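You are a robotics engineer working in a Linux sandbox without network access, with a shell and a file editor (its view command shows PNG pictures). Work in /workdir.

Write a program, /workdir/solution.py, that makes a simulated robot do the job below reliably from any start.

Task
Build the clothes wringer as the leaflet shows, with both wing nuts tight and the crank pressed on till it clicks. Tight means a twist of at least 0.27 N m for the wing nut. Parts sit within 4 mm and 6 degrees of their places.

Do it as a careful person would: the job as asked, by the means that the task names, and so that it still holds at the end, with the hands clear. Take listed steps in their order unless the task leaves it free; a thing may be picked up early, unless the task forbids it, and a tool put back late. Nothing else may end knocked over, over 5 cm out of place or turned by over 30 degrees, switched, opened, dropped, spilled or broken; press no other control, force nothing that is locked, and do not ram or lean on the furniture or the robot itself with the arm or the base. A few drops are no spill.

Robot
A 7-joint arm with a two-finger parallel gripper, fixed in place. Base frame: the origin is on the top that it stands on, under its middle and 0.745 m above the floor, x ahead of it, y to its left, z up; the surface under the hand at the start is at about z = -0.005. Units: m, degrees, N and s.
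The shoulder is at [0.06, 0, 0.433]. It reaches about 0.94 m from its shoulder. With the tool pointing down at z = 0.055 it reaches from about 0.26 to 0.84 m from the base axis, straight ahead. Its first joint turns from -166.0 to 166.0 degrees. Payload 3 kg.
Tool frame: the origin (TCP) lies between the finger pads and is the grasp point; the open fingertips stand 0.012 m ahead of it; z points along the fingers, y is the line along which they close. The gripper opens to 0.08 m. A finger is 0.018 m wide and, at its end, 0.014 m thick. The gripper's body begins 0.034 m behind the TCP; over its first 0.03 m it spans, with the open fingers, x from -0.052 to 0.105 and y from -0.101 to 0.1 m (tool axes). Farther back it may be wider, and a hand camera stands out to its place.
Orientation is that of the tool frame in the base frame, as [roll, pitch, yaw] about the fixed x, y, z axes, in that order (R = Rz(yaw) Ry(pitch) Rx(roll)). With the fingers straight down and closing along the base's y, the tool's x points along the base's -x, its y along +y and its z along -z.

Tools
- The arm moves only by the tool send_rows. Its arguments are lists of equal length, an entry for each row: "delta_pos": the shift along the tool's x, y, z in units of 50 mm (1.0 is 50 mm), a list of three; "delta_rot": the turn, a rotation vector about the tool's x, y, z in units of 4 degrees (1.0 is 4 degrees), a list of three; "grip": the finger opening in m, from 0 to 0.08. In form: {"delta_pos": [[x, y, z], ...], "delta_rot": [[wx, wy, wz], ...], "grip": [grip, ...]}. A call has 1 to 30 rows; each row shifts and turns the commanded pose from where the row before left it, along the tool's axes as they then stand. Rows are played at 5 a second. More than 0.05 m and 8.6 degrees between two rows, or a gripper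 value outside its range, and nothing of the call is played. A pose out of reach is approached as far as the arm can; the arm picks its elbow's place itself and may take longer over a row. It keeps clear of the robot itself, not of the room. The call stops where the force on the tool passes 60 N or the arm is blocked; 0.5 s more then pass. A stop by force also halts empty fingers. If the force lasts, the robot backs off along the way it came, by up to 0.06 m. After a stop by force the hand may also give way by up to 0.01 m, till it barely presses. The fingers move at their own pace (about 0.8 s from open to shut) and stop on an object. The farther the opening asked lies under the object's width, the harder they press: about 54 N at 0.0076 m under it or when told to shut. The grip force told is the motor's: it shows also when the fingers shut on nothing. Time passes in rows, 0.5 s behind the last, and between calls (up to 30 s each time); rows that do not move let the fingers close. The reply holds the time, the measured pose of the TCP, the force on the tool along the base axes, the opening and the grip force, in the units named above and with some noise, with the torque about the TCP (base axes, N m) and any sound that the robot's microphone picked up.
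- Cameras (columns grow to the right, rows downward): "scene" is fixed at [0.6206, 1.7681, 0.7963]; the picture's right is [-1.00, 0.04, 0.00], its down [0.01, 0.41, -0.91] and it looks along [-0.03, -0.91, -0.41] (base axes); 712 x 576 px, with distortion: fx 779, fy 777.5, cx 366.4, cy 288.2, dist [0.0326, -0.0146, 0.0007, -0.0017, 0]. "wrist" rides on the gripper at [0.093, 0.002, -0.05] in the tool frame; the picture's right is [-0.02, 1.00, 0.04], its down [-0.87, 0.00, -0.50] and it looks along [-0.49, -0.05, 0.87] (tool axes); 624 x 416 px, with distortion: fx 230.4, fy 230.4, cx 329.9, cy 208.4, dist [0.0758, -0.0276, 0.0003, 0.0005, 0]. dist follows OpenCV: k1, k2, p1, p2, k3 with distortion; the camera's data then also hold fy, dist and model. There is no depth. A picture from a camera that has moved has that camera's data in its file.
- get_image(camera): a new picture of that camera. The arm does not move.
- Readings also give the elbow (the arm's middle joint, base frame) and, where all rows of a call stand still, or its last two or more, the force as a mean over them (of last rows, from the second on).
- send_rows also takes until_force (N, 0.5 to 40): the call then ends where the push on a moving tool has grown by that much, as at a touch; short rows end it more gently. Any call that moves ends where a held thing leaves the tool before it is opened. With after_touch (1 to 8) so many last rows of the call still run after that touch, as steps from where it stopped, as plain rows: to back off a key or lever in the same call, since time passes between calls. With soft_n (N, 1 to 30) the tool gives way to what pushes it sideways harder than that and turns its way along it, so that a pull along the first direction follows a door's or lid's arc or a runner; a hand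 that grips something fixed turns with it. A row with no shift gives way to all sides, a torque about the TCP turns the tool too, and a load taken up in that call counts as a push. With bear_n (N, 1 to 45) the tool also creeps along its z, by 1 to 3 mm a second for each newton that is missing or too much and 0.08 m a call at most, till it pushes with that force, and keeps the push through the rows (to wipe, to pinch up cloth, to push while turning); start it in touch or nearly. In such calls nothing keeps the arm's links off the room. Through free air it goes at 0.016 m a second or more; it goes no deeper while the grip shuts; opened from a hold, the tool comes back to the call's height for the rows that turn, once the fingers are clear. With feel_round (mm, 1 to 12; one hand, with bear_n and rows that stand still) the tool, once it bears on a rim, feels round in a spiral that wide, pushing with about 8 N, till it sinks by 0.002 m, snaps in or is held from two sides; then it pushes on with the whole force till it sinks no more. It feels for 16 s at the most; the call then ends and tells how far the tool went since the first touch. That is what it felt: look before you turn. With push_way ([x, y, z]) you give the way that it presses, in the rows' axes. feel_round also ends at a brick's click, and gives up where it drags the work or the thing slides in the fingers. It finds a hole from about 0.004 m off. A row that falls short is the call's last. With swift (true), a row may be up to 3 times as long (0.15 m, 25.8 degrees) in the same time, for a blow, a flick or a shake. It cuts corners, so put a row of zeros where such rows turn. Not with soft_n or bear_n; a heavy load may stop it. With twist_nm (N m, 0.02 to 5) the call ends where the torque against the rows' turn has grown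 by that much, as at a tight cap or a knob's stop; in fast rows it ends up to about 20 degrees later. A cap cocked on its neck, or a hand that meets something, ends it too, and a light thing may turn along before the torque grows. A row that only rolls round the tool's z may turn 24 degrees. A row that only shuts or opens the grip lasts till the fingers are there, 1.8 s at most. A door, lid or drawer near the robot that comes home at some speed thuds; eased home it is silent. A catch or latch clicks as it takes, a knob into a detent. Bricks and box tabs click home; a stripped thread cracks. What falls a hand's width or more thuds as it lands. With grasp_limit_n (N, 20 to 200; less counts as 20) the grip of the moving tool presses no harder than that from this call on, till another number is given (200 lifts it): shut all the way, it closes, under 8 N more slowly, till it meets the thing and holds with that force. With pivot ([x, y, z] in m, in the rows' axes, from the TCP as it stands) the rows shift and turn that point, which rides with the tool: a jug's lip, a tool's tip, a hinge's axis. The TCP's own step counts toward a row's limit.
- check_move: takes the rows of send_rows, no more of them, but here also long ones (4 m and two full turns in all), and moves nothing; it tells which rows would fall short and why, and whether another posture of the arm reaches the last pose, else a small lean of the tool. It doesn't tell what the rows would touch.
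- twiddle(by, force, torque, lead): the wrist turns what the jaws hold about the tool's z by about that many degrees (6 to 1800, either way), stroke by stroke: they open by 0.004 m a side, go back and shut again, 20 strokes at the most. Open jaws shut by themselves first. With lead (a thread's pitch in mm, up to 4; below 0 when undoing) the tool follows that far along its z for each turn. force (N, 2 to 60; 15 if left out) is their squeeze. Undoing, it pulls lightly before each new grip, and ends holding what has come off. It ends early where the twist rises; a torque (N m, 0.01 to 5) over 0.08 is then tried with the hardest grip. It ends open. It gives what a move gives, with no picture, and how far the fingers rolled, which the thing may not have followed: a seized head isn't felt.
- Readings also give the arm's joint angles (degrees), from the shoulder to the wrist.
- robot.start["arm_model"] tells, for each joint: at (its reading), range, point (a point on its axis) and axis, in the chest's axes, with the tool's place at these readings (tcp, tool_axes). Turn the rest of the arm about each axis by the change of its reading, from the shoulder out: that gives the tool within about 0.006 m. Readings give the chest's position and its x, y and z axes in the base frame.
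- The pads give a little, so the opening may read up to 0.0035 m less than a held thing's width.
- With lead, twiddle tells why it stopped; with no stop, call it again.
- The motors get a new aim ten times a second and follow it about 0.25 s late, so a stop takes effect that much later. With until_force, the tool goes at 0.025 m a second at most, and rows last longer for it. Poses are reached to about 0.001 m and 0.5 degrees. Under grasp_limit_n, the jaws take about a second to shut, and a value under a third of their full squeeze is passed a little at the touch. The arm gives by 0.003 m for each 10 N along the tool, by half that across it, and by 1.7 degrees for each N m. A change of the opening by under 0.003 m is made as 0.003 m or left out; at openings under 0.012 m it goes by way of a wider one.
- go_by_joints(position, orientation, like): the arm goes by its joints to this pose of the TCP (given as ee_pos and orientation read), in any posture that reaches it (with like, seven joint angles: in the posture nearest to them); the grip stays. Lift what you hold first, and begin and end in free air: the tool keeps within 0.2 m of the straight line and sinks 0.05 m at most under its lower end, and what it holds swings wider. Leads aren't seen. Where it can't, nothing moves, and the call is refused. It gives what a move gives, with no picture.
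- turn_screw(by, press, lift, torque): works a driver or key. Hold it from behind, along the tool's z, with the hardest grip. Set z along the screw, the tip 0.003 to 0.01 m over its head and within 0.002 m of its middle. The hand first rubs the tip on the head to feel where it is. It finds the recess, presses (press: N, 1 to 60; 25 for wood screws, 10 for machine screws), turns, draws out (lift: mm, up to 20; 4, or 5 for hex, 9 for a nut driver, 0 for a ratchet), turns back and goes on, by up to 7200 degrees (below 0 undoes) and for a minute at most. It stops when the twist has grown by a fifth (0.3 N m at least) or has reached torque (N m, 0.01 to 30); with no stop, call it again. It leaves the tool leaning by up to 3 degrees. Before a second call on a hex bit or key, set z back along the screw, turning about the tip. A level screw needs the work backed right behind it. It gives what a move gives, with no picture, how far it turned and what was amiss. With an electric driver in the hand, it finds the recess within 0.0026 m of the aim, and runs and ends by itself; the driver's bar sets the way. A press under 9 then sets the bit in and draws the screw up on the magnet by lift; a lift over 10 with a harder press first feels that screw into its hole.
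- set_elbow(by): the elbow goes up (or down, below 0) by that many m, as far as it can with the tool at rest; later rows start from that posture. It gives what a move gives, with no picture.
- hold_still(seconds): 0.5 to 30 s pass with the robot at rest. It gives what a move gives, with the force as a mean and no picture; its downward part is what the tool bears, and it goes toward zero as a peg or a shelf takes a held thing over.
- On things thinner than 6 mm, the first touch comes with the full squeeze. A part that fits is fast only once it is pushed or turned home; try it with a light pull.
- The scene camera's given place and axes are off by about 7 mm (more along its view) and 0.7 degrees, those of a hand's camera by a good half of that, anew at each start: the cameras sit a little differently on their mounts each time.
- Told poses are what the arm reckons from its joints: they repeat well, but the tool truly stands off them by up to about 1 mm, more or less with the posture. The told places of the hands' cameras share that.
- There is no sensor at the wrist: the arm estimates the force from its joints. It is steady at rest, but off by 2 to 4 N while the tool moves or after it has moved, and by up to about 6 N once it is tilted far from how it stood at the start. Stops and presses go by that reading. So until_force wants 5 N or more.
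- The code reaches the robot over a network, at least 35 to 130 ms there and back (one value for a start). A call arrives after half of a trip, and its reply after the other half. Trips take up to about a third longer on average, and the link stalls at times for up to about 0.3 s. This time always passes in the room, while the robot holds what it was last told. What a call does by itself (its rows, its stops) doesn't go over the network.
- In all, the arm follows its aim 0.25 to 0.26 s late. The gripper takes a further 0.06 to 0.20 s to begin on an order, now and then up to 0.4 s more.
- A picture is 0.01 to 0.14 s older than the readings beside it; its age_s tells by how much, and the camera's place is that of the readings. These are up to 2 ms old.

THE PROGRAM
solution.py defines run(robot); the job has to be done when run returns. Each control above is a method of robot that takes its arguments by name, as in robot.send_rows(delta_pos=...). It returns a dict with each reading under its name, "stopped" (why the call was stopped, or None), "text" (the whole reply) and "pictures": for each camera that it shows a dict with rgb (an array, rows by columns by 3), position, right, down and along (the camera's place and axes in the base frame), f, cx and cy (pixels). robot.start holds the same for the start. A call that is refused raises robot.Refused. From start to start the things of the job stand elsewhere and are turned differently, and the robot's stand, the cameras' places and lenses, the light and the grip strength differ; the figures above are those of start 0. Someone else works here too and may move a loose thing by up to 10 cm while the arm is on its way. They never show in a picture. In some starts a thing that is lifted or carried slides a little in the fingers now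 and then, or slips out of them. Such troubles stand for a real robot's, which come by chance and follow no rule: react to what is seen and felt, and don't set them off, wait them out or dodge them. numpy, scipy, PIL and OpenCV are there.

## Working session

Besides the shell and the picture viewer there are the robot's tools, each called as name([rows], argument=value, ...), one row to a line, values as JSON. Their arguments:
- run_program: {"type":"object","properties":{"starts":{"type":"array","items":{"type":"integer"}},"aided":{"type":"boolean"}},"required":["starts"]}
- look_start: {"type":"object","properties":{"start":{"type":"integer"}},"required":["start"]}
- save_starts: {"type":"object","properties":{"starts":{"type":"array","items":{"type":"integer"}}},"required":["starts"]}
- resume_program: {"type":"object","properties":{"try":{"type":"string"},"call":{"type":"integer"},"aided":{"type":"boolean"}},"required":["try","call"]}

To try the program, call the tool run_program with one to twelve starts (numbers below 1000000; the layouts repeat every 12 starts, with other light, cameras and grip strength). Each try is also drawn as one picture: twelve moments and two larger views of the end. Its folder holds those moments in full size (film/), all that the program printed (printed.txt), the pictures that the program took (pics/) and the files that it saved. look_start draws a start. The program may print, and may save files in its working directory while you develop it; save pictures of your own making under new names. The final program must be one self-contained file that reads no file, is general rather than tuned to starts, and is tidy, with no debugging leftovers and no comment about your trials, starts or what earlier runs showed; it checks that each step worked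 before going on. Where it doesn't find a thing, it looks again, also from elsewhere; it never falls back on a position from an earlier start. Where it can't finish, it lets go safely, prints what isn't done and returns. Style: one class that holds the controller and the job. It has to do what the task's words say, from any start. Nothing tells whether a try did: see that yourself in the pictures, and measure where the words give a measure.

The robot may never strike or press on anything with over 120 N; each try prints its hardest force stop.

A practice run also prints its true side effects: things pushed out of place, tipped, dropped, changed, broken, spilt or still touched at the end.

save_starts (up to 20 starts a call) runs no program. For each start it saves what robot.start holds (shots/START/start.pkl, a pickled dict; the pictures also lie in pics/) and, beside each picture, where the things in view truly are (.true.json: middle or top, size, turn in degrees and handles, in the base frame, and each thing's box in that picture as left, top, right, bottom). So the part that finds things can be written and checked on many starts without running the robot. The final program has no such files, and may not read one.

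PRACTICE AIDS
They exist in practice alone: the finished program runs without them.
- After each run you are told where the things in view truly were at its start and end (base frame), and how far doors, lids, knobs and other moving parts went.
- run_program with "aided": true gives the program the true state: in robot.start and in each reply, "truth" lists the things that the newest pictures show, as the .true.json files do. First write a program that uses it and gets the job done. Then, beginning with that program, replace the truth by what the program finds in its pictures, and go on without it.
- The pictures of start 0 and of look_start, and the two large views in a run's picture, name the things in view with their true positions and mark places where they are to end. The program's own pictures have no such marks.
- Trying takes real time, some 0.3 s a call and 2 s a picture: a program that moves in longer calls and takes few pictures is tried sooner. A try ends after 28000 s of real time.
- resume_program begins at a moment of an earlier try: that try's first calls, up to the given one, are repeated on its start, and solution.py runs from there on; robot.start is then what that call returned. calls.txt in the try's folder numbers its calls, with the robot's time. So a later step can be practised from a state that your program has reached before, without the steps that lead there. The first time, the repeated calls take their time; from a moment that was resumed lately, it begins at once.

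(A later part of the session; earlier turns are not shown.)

```bash
cd /workdir && cat src/h_act.py
```

```text
    # ------------------------------------------------------------ taking and setting down

    def inspect(self, plan):
        """Looks at a part from close by on the way to its grasp; tells whether the plan still holds."""
        part, s = plan.part, plan.part.kind.solid
        at = plan.T @ plan.grasp.G
        top = apply(part.T, s.corners)[:, 2].max()
        hover = backed(at, top - at[2, 3] + 32 * MM)
        upright = pose(swing(at[:3, 2], -EZ)[:3, :3] @ at[:3, :3], np.r_[at[:2, 3], top + 55 * MM])
        first = [raised(T, up * MM) @ at_mm(-back, 0, 0) for up in (0, 30, 70, 110) for back in (60, 30)
                 for T in (upright, raised(hover, 20 * MM))]
        self.grip = min(plan.opening, 0.08)
        first = next((T for T in first if self.strain(T) < 9 and self.room(T) >= FREE_AIR), raised(hover, 0.05))
        views = [self.picture() for T in (first, hover) if self.travel(T)]
        arrived = norm((self.tool - hover)[:3, 3]) < 6 * MM and turn_between(self.tool, hover) < 3
        self.review(views, part)
        seen = views and self.confirm(part, plan.T, views)
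        if not (arrived and seen):
            self.shunned.append(at)
            return False
        still = norm((part.T - plan.T)[:3, 3]) < 6 * MM and turn_between(part.T, plan.T) < 10
        plan.T = part.T
        at, things = plan.T @ plan.grasp.G, self.obstacles(part)
        return (still and not any(other.T is None and other.near is not None for other in self.parts)
                and min(gap(piece, thing, MM) for piece in self.hand(at, self.grip) for thing in things) > -MM)

    def onto_batten(self, part):
        """How far aside to grasp a washer that overhangs its batten, so that the first pad pushes it on and not off."""
        points = apply(self.site, self.rests[0].points) - part.T[:3, 3]
        under, across = points[np.linalg.norm(points, axis=1) < 0.03], self.site[:3, 0]
        perched = len(under) and part.T[2, 3] > self.floors[2] - 2 * MM and abs(part.T[2, 2]) > 0.9
        if part.kind.name != "washer" or not perched:
            return np.eye(4)
        return shift(across * np.clip(under.mean(0) @ across, -2.5 * MM, 2.5 * MM))

    def take(self, plan):
        """Grasps a part from over it and lifts it; tells whether it is in the hand."""
        part, grasp, start = plan.part, plan.grasp, self.tool
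        part.confirmed = False
        at, gentle = self.onto_batten(part) @ plan.T @ grasp.G, part.kind.name in ("pan", "washer") or not grasp.firm
        self.steer(backed(at, self.tool[2, 3] - at[2, 3] - 12 * MM), step=0.008, rest=0)
        for height in (14, 3) if outward(at).any() else (3,):
            self.feel(backed(at, height * MM), 9)
        left = self.feel(at, 9)
        if left < 2.5 * MM:
            if grasp.grounded:
                self.steer(raised(at, -7 * MM), step=MM / 2, until_force=5)
            self.set_grip(0, grasp_limit_n=30 if gentle else 200)
            slip = inverse(self.tool) @ plan.T @ grasp.G
            log("took", part.kind.name, "width", round(grasp.width / MM, 1), self.opening / MM, slip[:3, 3] / MM, self.reply["grip_force"])  # DEV
            pinched = not grasp.firm and self.opening > min(6 * MM, *part.kind.solid.half)
            if pinched or abs(self.opening - grasp.width) < 4.5 * MM:
                self.held, self.width, self.askew, part.felt = part, self.opening, False, False
                self.hold = pose(rotation(rotvec(slip) * EY), slip[:3, 3] * [1, 0, 1]) @ inverse(grasp.H)
                self.steer(raised(self.tool, 0.015 if outward(at).any() else 0.025), step=0.008, rest=0)
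                self.draw_in(plan.goal.T)
                return self.held is not None
            part.felt, part.kind.rests = self.opening > MM, part.kind.falls
            self.set_grip(plan.opening)
        log("TAKE FAILED")  # DEV
        self.shunned.append(at)
        self.steer(start, step=0.01)
        self.examine(part)
        return False

    def draw_in(self, goal):
        """Starts a part that was taken far out on its way low over the table, where it can't tumble out of reach."""
        def far_and_free(T):
            return self.held and norm(T[:2, 3]) > 0.74 and self.strain(T) < np.inf and self.room(T) >= FREE_AIR

        way = unit((goal - self.aim)[:3, 3] * [1, 1, 0])
        low = list(takewhile(far_and_free, (shift((way * k + EZ) * 0.015) @ self.aim for k in range(10))))
        if len(low) > 3:
            log("draw in", len(low))  # DEV
            self.move(low[0], low[-1], step=0.02)

    def check_hold(self):
        """Looks at the part in the hand; tells whether it still sits as it did. A spring is too slight to be judged so.

        That it has slid down must fit the picture clearly better than that it hasn't, and a slide aside or a wide turn
        better again. A part that fits in no way is askew.
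        """
        def worth(T):
            return support(s, T, [view], others) - 0.1 * ramp(turn_between(unspun(kind, T, was), was), 12, 36)

        kind, s = self.held.kind, self.held.kind.solid
        if kind.name == "spring" or not self.in_plain_view(self.tool):
            return True
        view = self.picture()
        view.free = ~view.blind
        others, was = self.hand(view.tool, self.opening)[1:] + self.scenery(self.held), view.tool @ self.hold
        axes, to_beat, found = swing(view.tool[:3, 2], -backward(view.tool)) @ view.tool, 0.2, was
        pitches = np.arange(-9, 10) * (1.5 if kind.large else 5)
        scores = []  # DEV
        for down, aside, slide in ((0, 0, 0.1), (8, 1, 2), (6, 9, 2))[:2 + (kind.name == "guide")]:
            shifts = np.array([axes[:3, :3] @ [x, 0, z] for x in range(-aside, aside + 1) for z in range(down + 1)])
            starts = [view.tool @ about(3 * MM * EZ, turn(EY, a)) @ self.hold for a in (pitches if down else [0])]
            rough = sorted((best_shift(s, T, [view], shifts * MM, 2, others, 100) for T in starts), key=lambda f: -f[0])
            slack = (axes, (0.1, 0.1, slide, 0.3, 4 * slide, 0.3))
            fits = [refine(s, T, [view], (4, 3, 2, 1.3, 0.9, 0.6), others, slack)
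                    for T in [was] + [T for _, T in rough[:4]]]
            score, T = max(((worth(T), T) for T in fits), key=lambda f: f[0])
            scores.append(score)  # DEV
            if score > to_beat:
                to_beat, found = score + 0.11, unspun(kind, T, was)
        slid = np.linalg.norm(apply(found, s.corners) - apply(was, s.corners), axis=1).max()
        log("hold", kind.name, round(slid / MM, 1), (inverse(view.tool) @ found - self.hold)[:3, 3] / MM, np.degrees(rotvec(inverse(view.tool) @ found @ inverse(self.hold))), np.round(scores, 2).tolist(), true_error(self, kind, was), true_error(self, kind, found))  # DEV
        show(self, [view], kind, found)  # DEV
        self.askew |= found is was
        if slid < max(1.5 * MM, 0.025 * s.radius):
            return not self.askew
        log("SLID")  # DEV
        self.hold = inverse(view.tool) @ found
        return False

    def in_plain_view(self, T):
        """Whether the camera would see the held part with the tool at T."""
        points = apply(T @ self.hold, self.held.kind.solid.points)
        return unblocked(Record(T=T @ self.mount), points, self.scenery(self.held)).mean() > 0.8

    def bite(self, goal):
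        """How far past the rim of its guides a part has to sink to be surely in them; a tilted one binds early."""
        if goal.tilt:
            return MM / np.tan(np.radians(goal.tilt))
        return 3 * MM if goal.seat.kind.name == "spring" else 6 * MM

    def lower(self, end, out):
        """Moves the tool against a direction to a pose, or till the held part is stopped; gives the way left."""
        for force in (7, 9):
            arrived = not self.held or self.steer(end, step=0.003, until_force=force)
            if arrived or (self.tool - end)[:3, 3] @ out < 3 * MM:
                break
        return (self.tool - end)[:3, 3] @ out

    def insert(self, goal, out):
        """Lowers the held part into its guides, trying to the sides if it meets their rim; tells whether it is in."""
        kind, depth, beyond = self.held.kind, goal.seat.entry - goal.drop, MM * (goal.drop == 0)
        rings = ((0, 1), (1.2, 6), (2.4, 10))[:2 + goal.seat.missed]
        asides = [swing(EZ, out)[:3, :3] @ turn(EZ, a)[:3, 0] * radius * MM for radius, count in rings
                  for a in np.arange(count) * 360 / count]
        end = goal.T @ inverse(self.hold)
        self.steer(shift(out * (depth + 7 * MM)) @ end)
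        for aside in asides:
            self.steer(shift(out * (depth + 3 * MM) + aside) @ end)
            left = self.lower(shift(aside - out * beyond) @ end, out) - beyond
            if self.askew:
                return False
            log("left", round(left / MM, 1), "of", round(depth / MM, 1), aside @ self.frame[:3, :3] / MM, true_error(self, kind, self.tool @ self.hold))  # DEV
            inside = left < max(2.5 * MM, depth - self.bite(goal))
            steady = not (kind.large or not inside and not aside.any()) or self.check_hold()
            if inside and (steady or self.misfit(kind, self.tool @ self.hold, goal.T) < 5 * MM):
                return True
            self.steer(shift(out * (depth + (3 if steady else 14) * MM - left)) @ self.tool)
            if not steady:
                return False
        goal.seat.missed = True
        return False

    def misfit(self, kind, T, goal):
        """How far a part at pose T is, at its worst point, from lying as it would at the goal."""
        corners = kind.solid.corners
        return min(np.linalg.norm(apply(unspun(kind, P, goal), corners) - apply(goal, corners), axis=1).max()
                   for P in lookalikes(kind, T))

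    def carry(self, goal):
        """Takes the held part to a tool pose; a small one goes round the front of the frame rather than across it."""
        x, y, _ = apply(inverse(self.frame), np.linspace(self.tool[:3, 3], goal[:3, 3])).T
        across = np.mean((np.abs(x) < 0.14) & (y > -0.085) & (y < 0.06)) * np.hypot(np.ptp(x), np.ptp(y))
        for along in np.clip(x[[0, -1]], -0.18, 0.18) if across > 0.12 and not self.held.kind.large else ():
            stops = (pose(goal[:3, :3], np.r_[apply(self.frame, [along, -0.14, 0])[:2], z]) for z in HEIGHTS[2:])
            stop = next((T for T in stops if self.strain(T) < 9 and self.room(T) >= FREE_AIR), None)
            if stop is None or not self.travel(stop):
                break
        return not self.askew and self.travel(goal)

    def last_stop(self, goal, poised):
        """Where the hold is checked before a part goes down. The shelf comes in low from the front, since the gap
        behind its pins would swallow it."""
        if goal.seat and self.held.kind.name == "shelf":
            return shift(-0.05 * self.frame[:3, 1]) @ poised
        return poised if self.in_plain_view(poised) else self.way_out(poised)

    def deliver(self, goal, firm):
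        """Brings the held part to the goal or, failing that, to a free place; gives the goal that it has reached."""
        part, kind = self.held, self.held.kind
        for attempt in range(7):
            out = goal.T[:3, 2] if goal.seat and kind.name == "crank" else EZ
            over, hold = 14 * MM + (goal.seat.entry - goal.drop if goal.seat else 0), self.hold
            poised = shift(out * over) @ goal.T @ inverse(hold)
            stop = self.last_stop(goal, poised)
            arrived = stop is not None and not self.askew and self.carry(stop) and not self.askew
            steady = arrived and (not firm or self.check_hold())
            if steady and stop is not poised:
                arrived = steady = self.feel(poised, 10) < 3 * MM and not self.askew
            if steady:
                if not goal.seat:
                    self.lower(raised(goal.T, -MM) @ inverse(hold), EZ)
                if (not goal.seat or self.insert(goal, out)) and not self.askew:
                    return goal
            if goal.seat and not arrived and self.reply["stopped"] and not self.askew:
                goal.seat.missed = True
                self.follow_frame()
            if not self.held or self.askew and not goal.seat:
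                break
            slid = hold is not self.hold
            if not slid and not self.askew:
                self.shunned.append(goal.T @ inverse(hold))
            again = attempt < 4 and not self.askew and (not arrived or slid and not (goal.seat and kind.name == "bar"))
            goals = again and (self.seat_goals(goal.seat) if goal.seat else self.berth_goals(kind, goal.rest, 0))
            plan = goals and self.plan(part, goals, self.obstacles(part)) or self.plan_aside(part)
            log("REPLAN", arrived, slid, plan and bool(plan.goal.seat))  # DEV
            if not plan:
                break
            goal = plan.goal
        if self.held:
            self.set_down([] if goal.seat else [goal.T])
        return None

    def set_down(self, places=()):
        """Sets the held part down by touch, at one of the poses or else where it was taken from."""
        part = self.held
        for T in [raised(P @ inverse(self.hold), up) for P in [*places, part.T] for up in (0.04, 0.08)]:
            if not self.held or self.travel(T):
                break
        self.lower(raised(self.tool, self.floors[0] - self.tool[2, 3]), EZ)
        if self.held:
            self.let_go()
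            self.lose_fallen(part)

    def let_go(self, tilted=False):
        """Opens the fingers a little and draws them off; a tilted part gets a tap on its high edge, lest it wedge."""
        self.held.T, self.held = self.tool @ self.hold, None
        self.set_grip(self.opening + LET_GO + MM)
        here, downhill = self.tool, -9 * np.sign(self.tool[2, 1])
        for y, z in ((0, -10), (downhill, -10), (downhill, 0), (downhill, -10)) if tilted else ():
            self.feel(here @ at_mm(0, y, z), 8)
        away = self.way_out(self.aim)
        self.steer(self.aim @ at_mm(0, 0, -35) if away is None else away, step=0.006)

    def press_on(self, seat):
        """Pushes the held crank along its shaft until it clicks, then draws the rollers back to the middle."""
        def short():
            return (self.tool @ self.hold - seat.T)[:3, 3] @ out

        def clicked():
            return "snap" in self.heard or "click" in self.heard

        out, pushes = seat.T[:3, 2], []
        while self.held and len(pushes) < 30 and short() > -8 * MM and not (pushes and pushes[-1] - min(pushes) > 14):
            last, stride = clicked(), out * max(MM, short() / 2)
            self.play([shift(-stride * k / 4) @ self.aim for k in (1, 2, 3, 4, 4, 4)])
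            pushes.append(self.reply["ft_force"] @ out)
            log("press", last, short() / MM, pushes[-1])  # DEV
            if last:
                break
        for _ in range(2):
            self.steer(shift(-out * short()) @ self.tool, step=MM)
        return clicked()

    def see_seated(self, part, seat, views):
        """The support and pose of a part that was let go on its way into a seat."""
        kind, s, others = part.kind, part.kind.solid, self.scenery(part)
        goal = min(lookalikes(kind, seat.T), key=lambda T: turn_between(T, part.T))
        if kind.name in ("nut", "crank"):
            starts = [goal @ turn(EZ, a) for a in range(0, 180 if kind.name == "nut" else 360, 6)]
            shifts = np.arange(-9, 9, 0.5)[:, None] * MM * goal[:3, 2]
        else:
            starts = [goal, pose(part.T[:3, :3], goal[:3, 3])]
            shifts = np.arange(-MM, seat.entry + 3 * MM, MM / 2)[:, None] * EZ
        rough = sorted((best_shift(s, T, views, shifts, 1, others, 100) for T in starts), key=lambda f: -f[0])
        fits = [refine(s, T, views, (2, 1.3, 0.9, 0.6), others, (goal, (0.5, 0.5, 1, 1, 1, 3)))
                for T in [goal] + [T for _, T in rough[:2]]]
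        scores = [support(s, T, views, others) for T in fits]
        best = 0 if scores[0] > 0.85 * max(scores) and len(starts) == 2 else int(np.argmax(scores))
        log("seen", kind.name, len(views), np.round(scores, 2).tolist(), (fits[best] - goal)[:3, 3] @ self.frame[:3, :3] / MM, round(turn_between(unspun(kind, fits[best], goal), goal), 1), "merit", round(self.merit(kind, fits[best], views, others), 2), "seat", true_error(self, kind, goal))  # DEV
        show(self, views, kind, fits[best])  # DEV
        return scores[best], fits[best]

    def check_seat(self, part, seat):
        """Looks whether a part sits in its seat, and notes where it is. The shelf's lines are easily mimicked."""
        views, margin = [self.picture()], 0.2 * (part.kind.name == "shelf")
        if self.pushed_frame(views) is not None:
            self.follow_frame()
        for least, more in ((0.33, 2), (SEEN, 0)):
            score, T = self.see_seated(part, seat, views)
            off = norm(apply(T, part.kind.solid.middle * EZ) - apply(seat.T, part.kind.solid.middle * EZ))
            if score > least + margin and off < 3.7 * MM and abs(T[:3, 2] @ seat.T[:3, 2]) > np.cos(np.radians(6)):
                part.T, part.seat = T if part.kind.name in ("nut", "crank") else seat.T, seat
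                return True
            if more:
                views += self.look_round(seat.T[:3, 3], 60, more)
        log("NOT SEATED")  # DEV
        part.T = T
        if score < 0.3 + margin:
            part.kind.rests, part.kind.fallen = part.kind.falls, True
            self.lose(part)
        return False

    def tap_down(self, seat):
        """Runs the fingertips down a stud, on which a washer may hang cocked."""
        self.set_grip(13 * MM)
        low = min((T @ turn(EY, 180) @ at_mm(0, 0, -17) for T in lookalikes(seat.kind, seat.T)), key=self.strain)
        if self.travel(over := raised(low, seat.entry + 8 * MM)):
            self.feel(low, 10, step=0.002)
            self.steer(over)

    def fell_home(self, part, seat):
        """Whether a part that was lost at a seat has dropped into it rather than beside it."""
        lost_there = part.T is None and part.near is not None and norm(part.near[:2] - seat.T[:2, 3]) < 0.045
        if not lost_there or part.kind.name == "crank":
            return False
        self.hunt()
        if part.T is not None:
            return False
        if part.kind.name == "washer":
            self.tap_down(seat)
        part.T = seat.T
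        return self.check_seat(part, seat)

    def drag(self, part):
        """Draws a part that can't be grasped where it lies to a better place; tells whether that could be tried."""
        plan = self.plan_drag(part)
        log("DRAG", part.kind.name, plan and plan[1] / MM)  # DEV
        if not plan:
            return False
        on, way = plan
        self.set_grip(0)
        if not self.travel(raised(on, 0.012)):
            return False
        self.shunned.append(on)
        self.steer(raised(on, min(-5 * MM, self.floors[1] + 20 * MM - on[2, 3])), step=MM, until_force=6)
        pressed = raised(self.aim, -6 * MM)
        self.play([pressed] * 3)
        self.play(self.between(pressed, shift(way) @ pressed, 0.004, 3), until_force=25)
        self.steer(raised(self.tool, 0.03), step=0.008)
        self.lose_fallen(part)
        return True

    def carry_out(self, plan):
        """Makes a planned move; tells whether it has filled a seat."""
        log("plan", plan.part.kind.name, describe(self, plan))  # DEV
        goal = self.inspect(plan) and self.take(plan) and self.deliver(plan.goal, plan.grasp.firm)
        if not goal:
            return False
        fast = not (goal.seat and plan.part.kind.name == "crank") or self.press_on(goal.seat)
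        if self.held is None:
            return False
        self.let_go(bool(goal.seat and goal.tilt))
        if not goal.seat:
            plan.part.T = goal.rest
            if not plan.grasp.firm:
                self.shunned.append(goal.T @ plan.grasp.H)
            if plan.goal.seat and plan.goal.seat.missed:
                self.follow_frame()
        return bool(goal.seat) and fast and self.check_seat(plan.part, goal.seat)

    # ------------------------------------------------------------ the wing nuts

    def snug(self):
        """Turns on in small steps to learn whether a nut has come home, and tightens it if so.

        The torque readings are coarse, so the last few are averaged and their mean on the free thread is taken off.
        """
        twists = []
        for _ in range(40):
            self.play([self.aim @ turn(EZ, 1.5)] * 3)
            twists.append(self.reply["moment"][2] - np.mean(self.idle_twists))
            log("snug", round((np.degrees(rotvec(inverse(self.tool) @ self.aim)[2])) / 1.7, 2), round(twists[-1], 2), self.joints[6], self.opening)  # DEV
            if len(twists) > 1 and min(twists[-2:]) > 1.5 * TIGHT or sum(twists[-4:]) / 4 > TIGHT:
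                return True
            if len(twists) > 9 and np.mean(twists[-6:]) < TIGHT / 5:
                break
        return False

    def tighten(self, part):
        """Runs a wing nut down its stud in half turns until it is tight; tells whether it is."""
        seat, pitch = part.seat, 1.5 * self.scale * MM
        home = self.frame[2, 3] + (POST_TOP + BAR_THICK + 3) * self.scale * MM
        wide, hub = 46 * self.scale * MM, part.kind.grasps[0].G
        upright = pose(swing(part.T[:3, 2], EZ)[:3, :3] @ part.T[:3, :3], np.r_[seat.T[:2, 3], max(part.T[2, 3], home)])
        at = min((T @ hub for T in lookalikes(part.kind, upright)), key=lambda T: abs(self.posture(T).roll + 45))
        self.grip = wide
        if not (self.travel(raised(at, 0.03)) and self.steer(raised(at, 0.01)) and self.steer(at, until_force=12)):
            return False
        tight, sweep = False, 90 - self.posture(at).roll
        for _ in range(22):
            self.set_grip(0, grasp_limit_n=200)
            left = at[2, 3] - hub[2, 3] - home
            count, sink = int(np.ceil(sweep / (15 if left > 2 * pitch else 6))), min(pitch * sweep / 360, left)
            shares = np.arange(1, count + 1) / count
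            turned = self.play([raised(self.aim, -sink * u) @ turn(EZ, sweep * u) for u in shares], twist_nm=0.45)
            log("stroke", _, turned, round((self.tool[2, 3] - hub[2, 3] - home) / MM, 1), 0, self.reply["moment"], self.reply["ft_force"], self.joints[6], self.opening)  # DEV
            if turned and (left > 2 * pitch or self.reply["moment"][2] < np.mean(self.idle_twists) + 0.3):
                self.idle_twists.append(self.reply["moment"][2])
            else:
                tight = self.snug()
            self.aim = self.tool
            self.set_grip(wide)
            if tight:
                break
            here = pose(swing(self.tool[:3, 2], -EZ)[:3, :3] @ self.tool[:3, :3], at[:3, 3] - EZ * sink)
            back = 180 * (self.posture(here).roll > 30)
            at = here @ turn(EZ, -back)
            self.play([here @ turn(EZ, -back * k / 8) for k in range(9)])
            self.steer(at)
            sweep = 90 - self.posture(at).roll
        self.steer(raised(self.tool, 0.035), step=0.008)
        views = [self.picture()]
        if self.pushed_frame(views) is not None:
            self.follow_frame()
        part.T = self.see_seated(part, seat, views)[1]
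        log("TIGHT", tight, (part.T[2, 3] - home) / MM)  # DEV
        return tight and part.T[2, 3] < home + 2 * MM and "crack" not in self.heard

    # ------------------------------------------------------------ the job

    def make_way(self, seat):
        """Moves aside the loose parts that filling a seat would hem in."""
        for part in self.parts:
            if part.kind is not seat.kind and not part.seat and part.T is not None:
                things = self.obstacles(part)
                if (gap((part.kind.solid, part.T), self.stand, 0.1) < 0.1
                        and not self.within_reach(part.kind, part.T, things + [(seat.kind.solid, seat.T)])
                        and (plan := self.plan_aside(part))):
                    self.carry_out(plan)

    def fit(self, seat):
        """Does one step of the leaflet; tells whether it worked."""
        self.make_way(seat)
        stuck = 0
        for _ in range(32):
            self.hunt(seat.kind)
            plan, self.heard = self.plan_step(seat), ""
            if not plan:
                for part in self.loose(seat.kind):
                    if not part.confirmed:
                        self.examine(part)
                plan = self.plan_next(seat)
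            if plan and (self.carry_out(plan) or plan.part.kind is seat.kind and self.fell_home(plan.part, seat)):
                return seat.kind.name != "nut" or self.tighten(plan.part) or self.tighten(plan.part)
            if not plan:
                log("NO PLAN", seat.kind.name)  # DEV
                stuck += 1
                if stuck > 5:
                    break
                for part in self.loose(seat.kind):
                    if not self.drag(part):
                        self.lose(part)
        return False

    def survey(self):
        """Finds the frame and the parts of the kit; tells whether the frame was found."""
        views = next(filter(None, map(self.find_frame, range(6))), None)
        if views:
            self.steps = self.seats()
            self.parts = [Record(kind=kind, T=None, seat=None, near=None, felt=False, confirmed=False, sought=False)
                          for kind in self.kinds.values() for _ in range(kind.count)]
            for kind in self.kinds.values():
                self.search(kind, views)
        return bool(views)

    def withdraw(self):
        """Lets go of what is held and takes the hand clear of the work."""
        if self.held:
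            self.set_down()
        if self.site is not None:
            self.travel(self.stance(220, -100, 320, 250))

    def build(self):
        """Does the leaflet's steps in their order, as far as they work."""
        if self.survey():
            for seat in self.steps:
                seat.done = self.fit(seat)
                if not seat.done:
                    break

    def report(self):
        """Prints how far the job has come."""
        left = [seat.kind.name for seat in self.steps if not seat.done]
        if not self.steps:
            print("Not done: the wringer's frame wasn't found, so nothing is fitted.")
        elif left:
            print("Not done: still to be fitted are", ", ".join(left))
        else:
            print("The wringer is built: both wing nuts are tight and the crank has clicked on.")
```

```bash
cd /workdir && cat dev/run_main.py dev/devlib.py dev/final_run.py; cat /tmp/slips.py /tmp/ends.py; awk '{print $4}' runs/070_start428/calls.txt | sort | uniq -c; grep -n -v "send_rows\|get_image\|check_move" runs/070_start428/calls.txt
```

```text
def run(robot):
    b, label = restore(robot)
    try:
        if label is None:
            b.survey()
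            log('missing', [p.kind.name for p in b.parts if p.T is None])
        for n, seat in enumerate(b.steps):
            if not seat.done:
                checkpoint(b, n)
                seat.done = b.fit(seat)
                if not seat.done: print('FAILED', n, seat.kind.name); break
        checkpoint(b, 18)
        b.withdraw()
    except Exception:
        log(traceback.format_exc()); print(traceback.format_exc()[-500:])


import pickle, time, os, json, traceback, glob
np.set_printoptions(precision=1, suppress=True, linewidth=250)
_T0 = time.time()
_N = [0]
_LAST = [10**9, 0]
_TILES = []
_B = [None]
_INJECT = [0]
_RNG = [None]
_NM = {'drip pan': 'pan', 'top bar': 'bar', 'feed shelf': 'shelf', 'bearing fork': 'fork', 'pressure block': 'block', 'cloth guide': 'guide', 'coil spring': 'spring', 'steel washer': 'washer', 'wringer crank': 'crank'}
def log(*a):
    with open('log.txt', 'a') as f: print(*[round(float(x), 4) if isinstance(x, (float, np.floating)) else x for x in a], file=f)
def keep_shot(picture, b):
    os.makedirs('shots', exist_ok=True); _N[0] += 1
    p = dict(picture); p['rgb'] = cv2.imencode('.png', p['rgb'])[1]
    pickle.dump(dict(pic=p, tool=b.tool, opening=b.opening, q=b.joints, lens=b.lens, mount=b.mount, frame=b.frame, site=b.site, scale=b.scale, truth=b.robot.truth,
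                     parts=[(q.kind.name, q.T, bool(q.seat)) for q in b.parts], held=b.held and b.held.kind.name, hold=b.hold), open(f'shots/{_N[0]:03d}.pkl', 'wb'))
    log('  shot', _N[0], 'call', b.robot.calls, 'real', round(time.time() - _T0), 'cpu', round(time.process_time()), 'sim', b.reply['time'])
    return _N[0]
def true_error(b, kind, T):
    """estimate minus truth, frame axes"""
    c = apply(T, kind.solid.middle)
    found = [(norm(c - t['centre']), t) for t in b.robot.truth or [] if _NM.get(t['name'], t['name']) == kind.name]
    if not found: return ''
    t = min(found, key=lambda f: f[0])[1]
    return f"TRUE{(c - t['centre']) @ b.frame[:3, :3] / MM} tilt {t.get('tilt')}"
def describe(b, q):
    def d(T): return f"l{angle(T[:3, 2], -EZ):.0f} h{(b.lean_and_heading(T)[1] - np.degrees(np.arctan2(b.frame[1, 0], b.frame[0, 0]))) % 360:.0f}"
    return f"moves {getattr(q, 'moves', 1)} cost {q.cost:.1f} at {apply(inverse(b.frame), q.T[:3, 3]) / MM} up {q.T[2, :3]} {d(q.T @ q.grasp.G)} > {d(q.goal.T @ q.grasp.H)} drop {q.goal.drop / MM:.0f} w{q.grasp.width / MM:.0f} G{q.grasp.G[:3, 3] / MM} {'' if q.grasp.firm else 'PINCH'}"
def show(b, views, kind, T, size=240):
    for v in views:
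        c = apply(T, kind.solid.middle); uv = project(v, c); r = min(230, (kind.solid.radius * 1.1 + .014) * v.f / max(.02, (c - v.T[:3, 3]) @ v.T[:3, 2])); z = size / (2 * r)
        uv = np.clip(uv, 0, [624, 416]); M = np.array([[-z, 0, size / 2 + uv[0] * z], [0, -z, size / 2 + uv[1] * z]])
        im = (255 * (cv2.warpAffine(v.rgb, M, (size, size), flags=cv2.INTER_CUBIC) / 255.) ** .8).astype(np.uint8)
        for p in outline(kind.solid, T, v, [b.stand])[1] @ M[:, :2].T + M[:, 2]: cv2.circle(im, tuple((p * 16).astype(int)), 8, (255, 0, 255), -1, cv2.LINE_AA, 4)
        cv2.putText(im, f'{v.id}', (2, 12), 0, .45, (255, 255, 0), 1); os.makedirs('tiles', exist_ok=True); _TILES.append(0)
        cv2.imwrite(f'tiles/{len(_TILES):03d}_{v.id:03d}.png', im[..., ::-1])
WringerBuilder.where = lambda self: (apply(inverse(self.frame), self.tool[:3, 3]) / MM).round(1) if getattr(self, 'frame', None) is not None else self.tool[:3, 3]
class Counted:
    def __init__(self, robot): self.inner, self.calls, self.truth, self.start, self.Refused = robot, 0, None, robot.start, robot.Refused
    def __getattr__(self, name):
        def call(**k):
            if self.calls - _LAST[0] > _LAST[1]: _LAST[0] = 10**9; raise RuntimeError('step cap')
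            b = _B[0]; drop = False
            if _INJECT[0] and name == 'send_rows' and b and b.held and set(k) == {'delta_pos', 'delta_rot', 'grip'} and np.abs(k['delta_pos']).max() > 0.3:
                if not hasattr(b.held, 'fate'): b.held.fate = _RNG[0].uniform(0.04, 0.4) if _RNG[0].random() < _INJECT[0] else 1e9
                way = np.cumsum(np.linalg.norm(k['delta_pos'], axis=1) * 0.05)
                if way[-1] > b.held.fate:
                    n = int(np.argmax(way > b.held.fate)) + 1; drop = True; b.held.fate = 1e9
                    k = {a: list(v[:n]) for a, v in k.items()}; k['grip'][-1] = min(0.08, b.opening + 0.012)
                else: b.held.fate -= way[-1]
            self.calls += 1; r = getattr(self.inner, name)(**k)
            if drop:
                self.calls += 1; r = dict(self.inner.send_rows(delta_pos=[[0, 0, 0]] * 4, delta_rot=[[0, 0, 0]] * 4, grip=k['grip'][-1:] * 2 + [0, 0])); r['stopped'] = 'left the tool'
                log('INJECT', (apply(inverse(b.frame), r['ee_pos']) / MM).astype(int).tolist())
            if r.get('truth'): self.truth = r['truth']['things'] if isinstance(r['truth'], dict) else r['truth']
            extra = [l for l in r['text'].split('\n') if 'sound' in l.lower() or 'hear' in l.lower()]
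            if extra: log('SOUND', self.calls, extra)
            return r
        return call
def checkpoint(b, label):
    _B[0] = b; _RNG[0] = _RNG[0] or np.random.default_rng(int(abs(b.site[0, 3]) * 1e6))
    os.makedirs('states', exist_ok=True); r, b.robot = b.robot, None; _LAST[:] = r.calls, 330 if label in (12, 13) and not _INJECT[0] else 200
    keep = {k: b.__dict__.pop(k) for k in ('survey',) if k in b.__dict__}
    pickle.dump((b.__dict__, r.calls, label), open(f'states/{r.calls:04d}.pkl', 'wb')); b.robot = r; b.__dict__.update(keep)
    log('== CHECK', label, 'call', r.calls, 'real', round(time.time() - _T0), 'cpu', round(time.process_time()), 'sim', b.reply['time'])
def restore(robot):
    """The builder, fresh or as it was at the resumed moment."""
    robot = Counted(robot)
    if robot.start.get('time', 1) == 0: return WringerBuilder(robot), None
    state, robot.calls, label = pickle.load(open(open('/workdir/dev/resume.txt').read().strip(), 'rb'))
    b = WringerBuilder.__new__(WringerBuilder); b.__dict__.update(state); b.robot = robot; F = b.frame; b.set_scene(b.site); b.frame = F; b.fixed[2] = b.stand = (b.stand[0], F)
    for p in b.parts + b.steps: p.kind = b.kinds[p.kind.name]
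    for p in b.parts: p.felt = p.confirmed = False
    b.body = solid([b.palm.pieces[0] / MM], step=50); b.doubted = []
    if norm(b.tool[:3, 3] - robot.start['ee_pos']) > .005: b.note(robot.hold_still(seconds=.5)); b.aim = b.tool; b.grip = min(b.opening, .08)
    log('resumed', label, robot.calls, robot.start.get('ee_pos'), b.tool[:3, 3].tolist())
    return b, label


def run(robot):
    builder = WringerBuilder(robot)
    for stage in (builder.build, builder.withdraw):
        try:
            stage()
        except Exception as error:
            print(f"Stopped by {error!r}")
    builder.report()
import glob, cv2, numpy as np
rows=[]
for d in sorted(glob.glob('runs/064_start*')):
    calls=[l.split() for l in open(d+'/calls.txt')]
    pics=sorted(glob.glob(d+'/pics/*_wrist.png'), key=lambda p:int(p.split('/')[-1].split('_')[0]))[1:]
    gi=[c for c in calls if c[-1]=='get_image']
    print(d,len(pics),len(gi), calls[-1])
    for c in calls:
        if c[-1]=='hold_still':
            k=sum(int(g[0])<int(c[0]) for g in gi)
            r=[]
            for j in (k-2,k-1,k,k+1):
                im=cv2.resize(cv2.imread(pics[j]),(390,260),interpolation=cv2.INTER_AREA)
                cv2.putText(im,f'{d[-3:]} slip@{c[0]} pic call {gi[j][0]}',(4,16),0,.5,(0,255,255),1)
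                r.append(im)
            rows.append(np.hstack(r))
cv2.imwrite('/tmp/slips_a.png',np.vstack(rows[:6]));cv2.imwrite('/tmp/slips_b.png',np.vstack(rows[6:]))
import glob, cv2, numpy as np
t=[];w=[]
for d in sorted(glob.glob('runs/064_start*')):
    im=cv2.imread(sorted(glob.glob(d+'/film/*.png'))[-1]); im0=cv2.imread(sorted(glob.glob(d+'/film/*.png'))[0])
    h=cv2.cvtColor(im,cv2.COLOR_BGR2HSV)
    red=(((h[...,0]<7)|(h[...,0]>170))&(h[...,1]>110)&(np.abs(im.astype(int)-im0).sum(2)>50)).astype(np.float32)
    y,x=np.unravel_index(cv2.blur(red,(41,11)).argmax(),red.shape)
    c=cv2.getRectSubPix(im,(200,170),(float(x),float(y)))
    c=cv2.resize(c,(400,340),interpolation=cv2.INTER_CUBIC); c=(255*(c/255.)**.7).astype(np.uint8)
    cv2.putText(c,d[-3:],(4,16),0,.6,(0,255,255),2); t.append(c)
    pics=sorted(glob.glob(d+'/pics/*_wrist.png'), key=lambda p:int(p.split('/')[-1].split('_')[0]))
    c=cv2.resize(cv2.imread(pics[-1]),(400,267),interpolation=cv2.INTER_AREA); cv2.putText(c,d[-3:],(4,16),0,.6,(0,255,255),2); w.append(c)
cv2.imwrite('/tmp/ends.png',np.vstack([np.hstack(t[i:i+4]) for i in (0,4,8)]))
    298 get_image
      3 hold_still
   1104 send_rows
194:194 391.4 s hold_still
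948:948 1724.8 s hold_still
967:967 1766.9 s hold_still
```

```bash
cd /workdir && cat > /tmp/m428.py <<'E'
import glob, cv2, numpy as np, sys
d=sys.argv[1]; lo,hi,step=int(sys.argv[2]),int(sys.argv[3]),int(sys.argv[4])
calls=[l.split() for l in open(d+'/calls.txt')]
pics=sorted(glob.glob(d+'/pics/*_wrist.png'), key=lambda p:int(p.split('/')[-1].split('_')[0]))[1:]
gi=[c for c in calls if c[-1]=='get_image']
t=[]
for g,p in zip(gi,pics):
    if lo<=int(g[0])<=hi:
        im=cv2.resize(cv2.imread(p)[::-1,::-1],(312,208),interpolation=cv2.INTER_AREA); im=(255*(im/255.)**.8).astype(np.uint8)
        cv2.putText(im,f'{g[0]} {g[1]}s',(4,16),0,.5,(0,255,255),1); t.append(im)
t=t[::step]; print(len(t))
t=t[:30]
while len(t)%5: t.append(t[0]*0)
cv2.imwrite(sys.argv[5],np.vstack([np.hstack(t[i:i+5]) for i in range(0,len(t),5)]))
E
awk '$2>1300 && $2<1460' runs/070_start428/calls.txt | sed -n '1p;$p'; python /tmp/m428.py runs/070_start428 720 975 2 /tmp/a.png
```

```text
674 1300.9 s send_rows
783 1458.4 s send_rows
21
```

View /tmp/a.png

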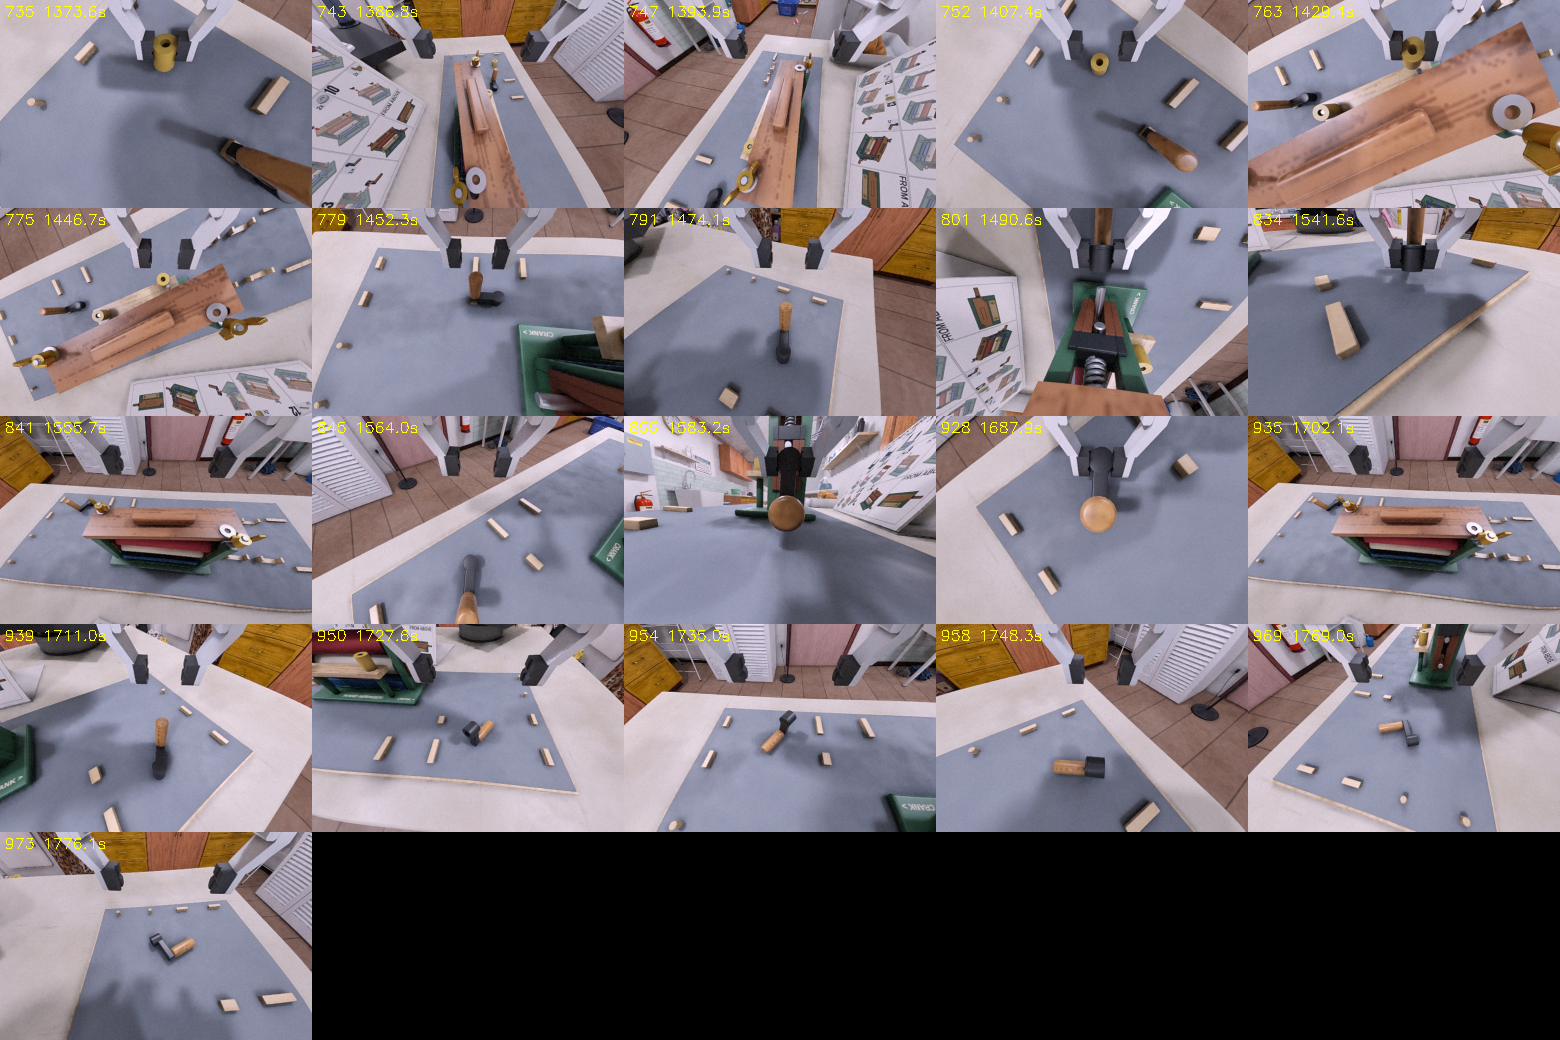

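```bash
cd /workdir && python /tmp/m428.py runs/070_start428 180 400 2 /tmp/a.png; python /tmp/m428.py runs/070_start428 400 735 2 /tmp/b.png
```

```text
19
20
```

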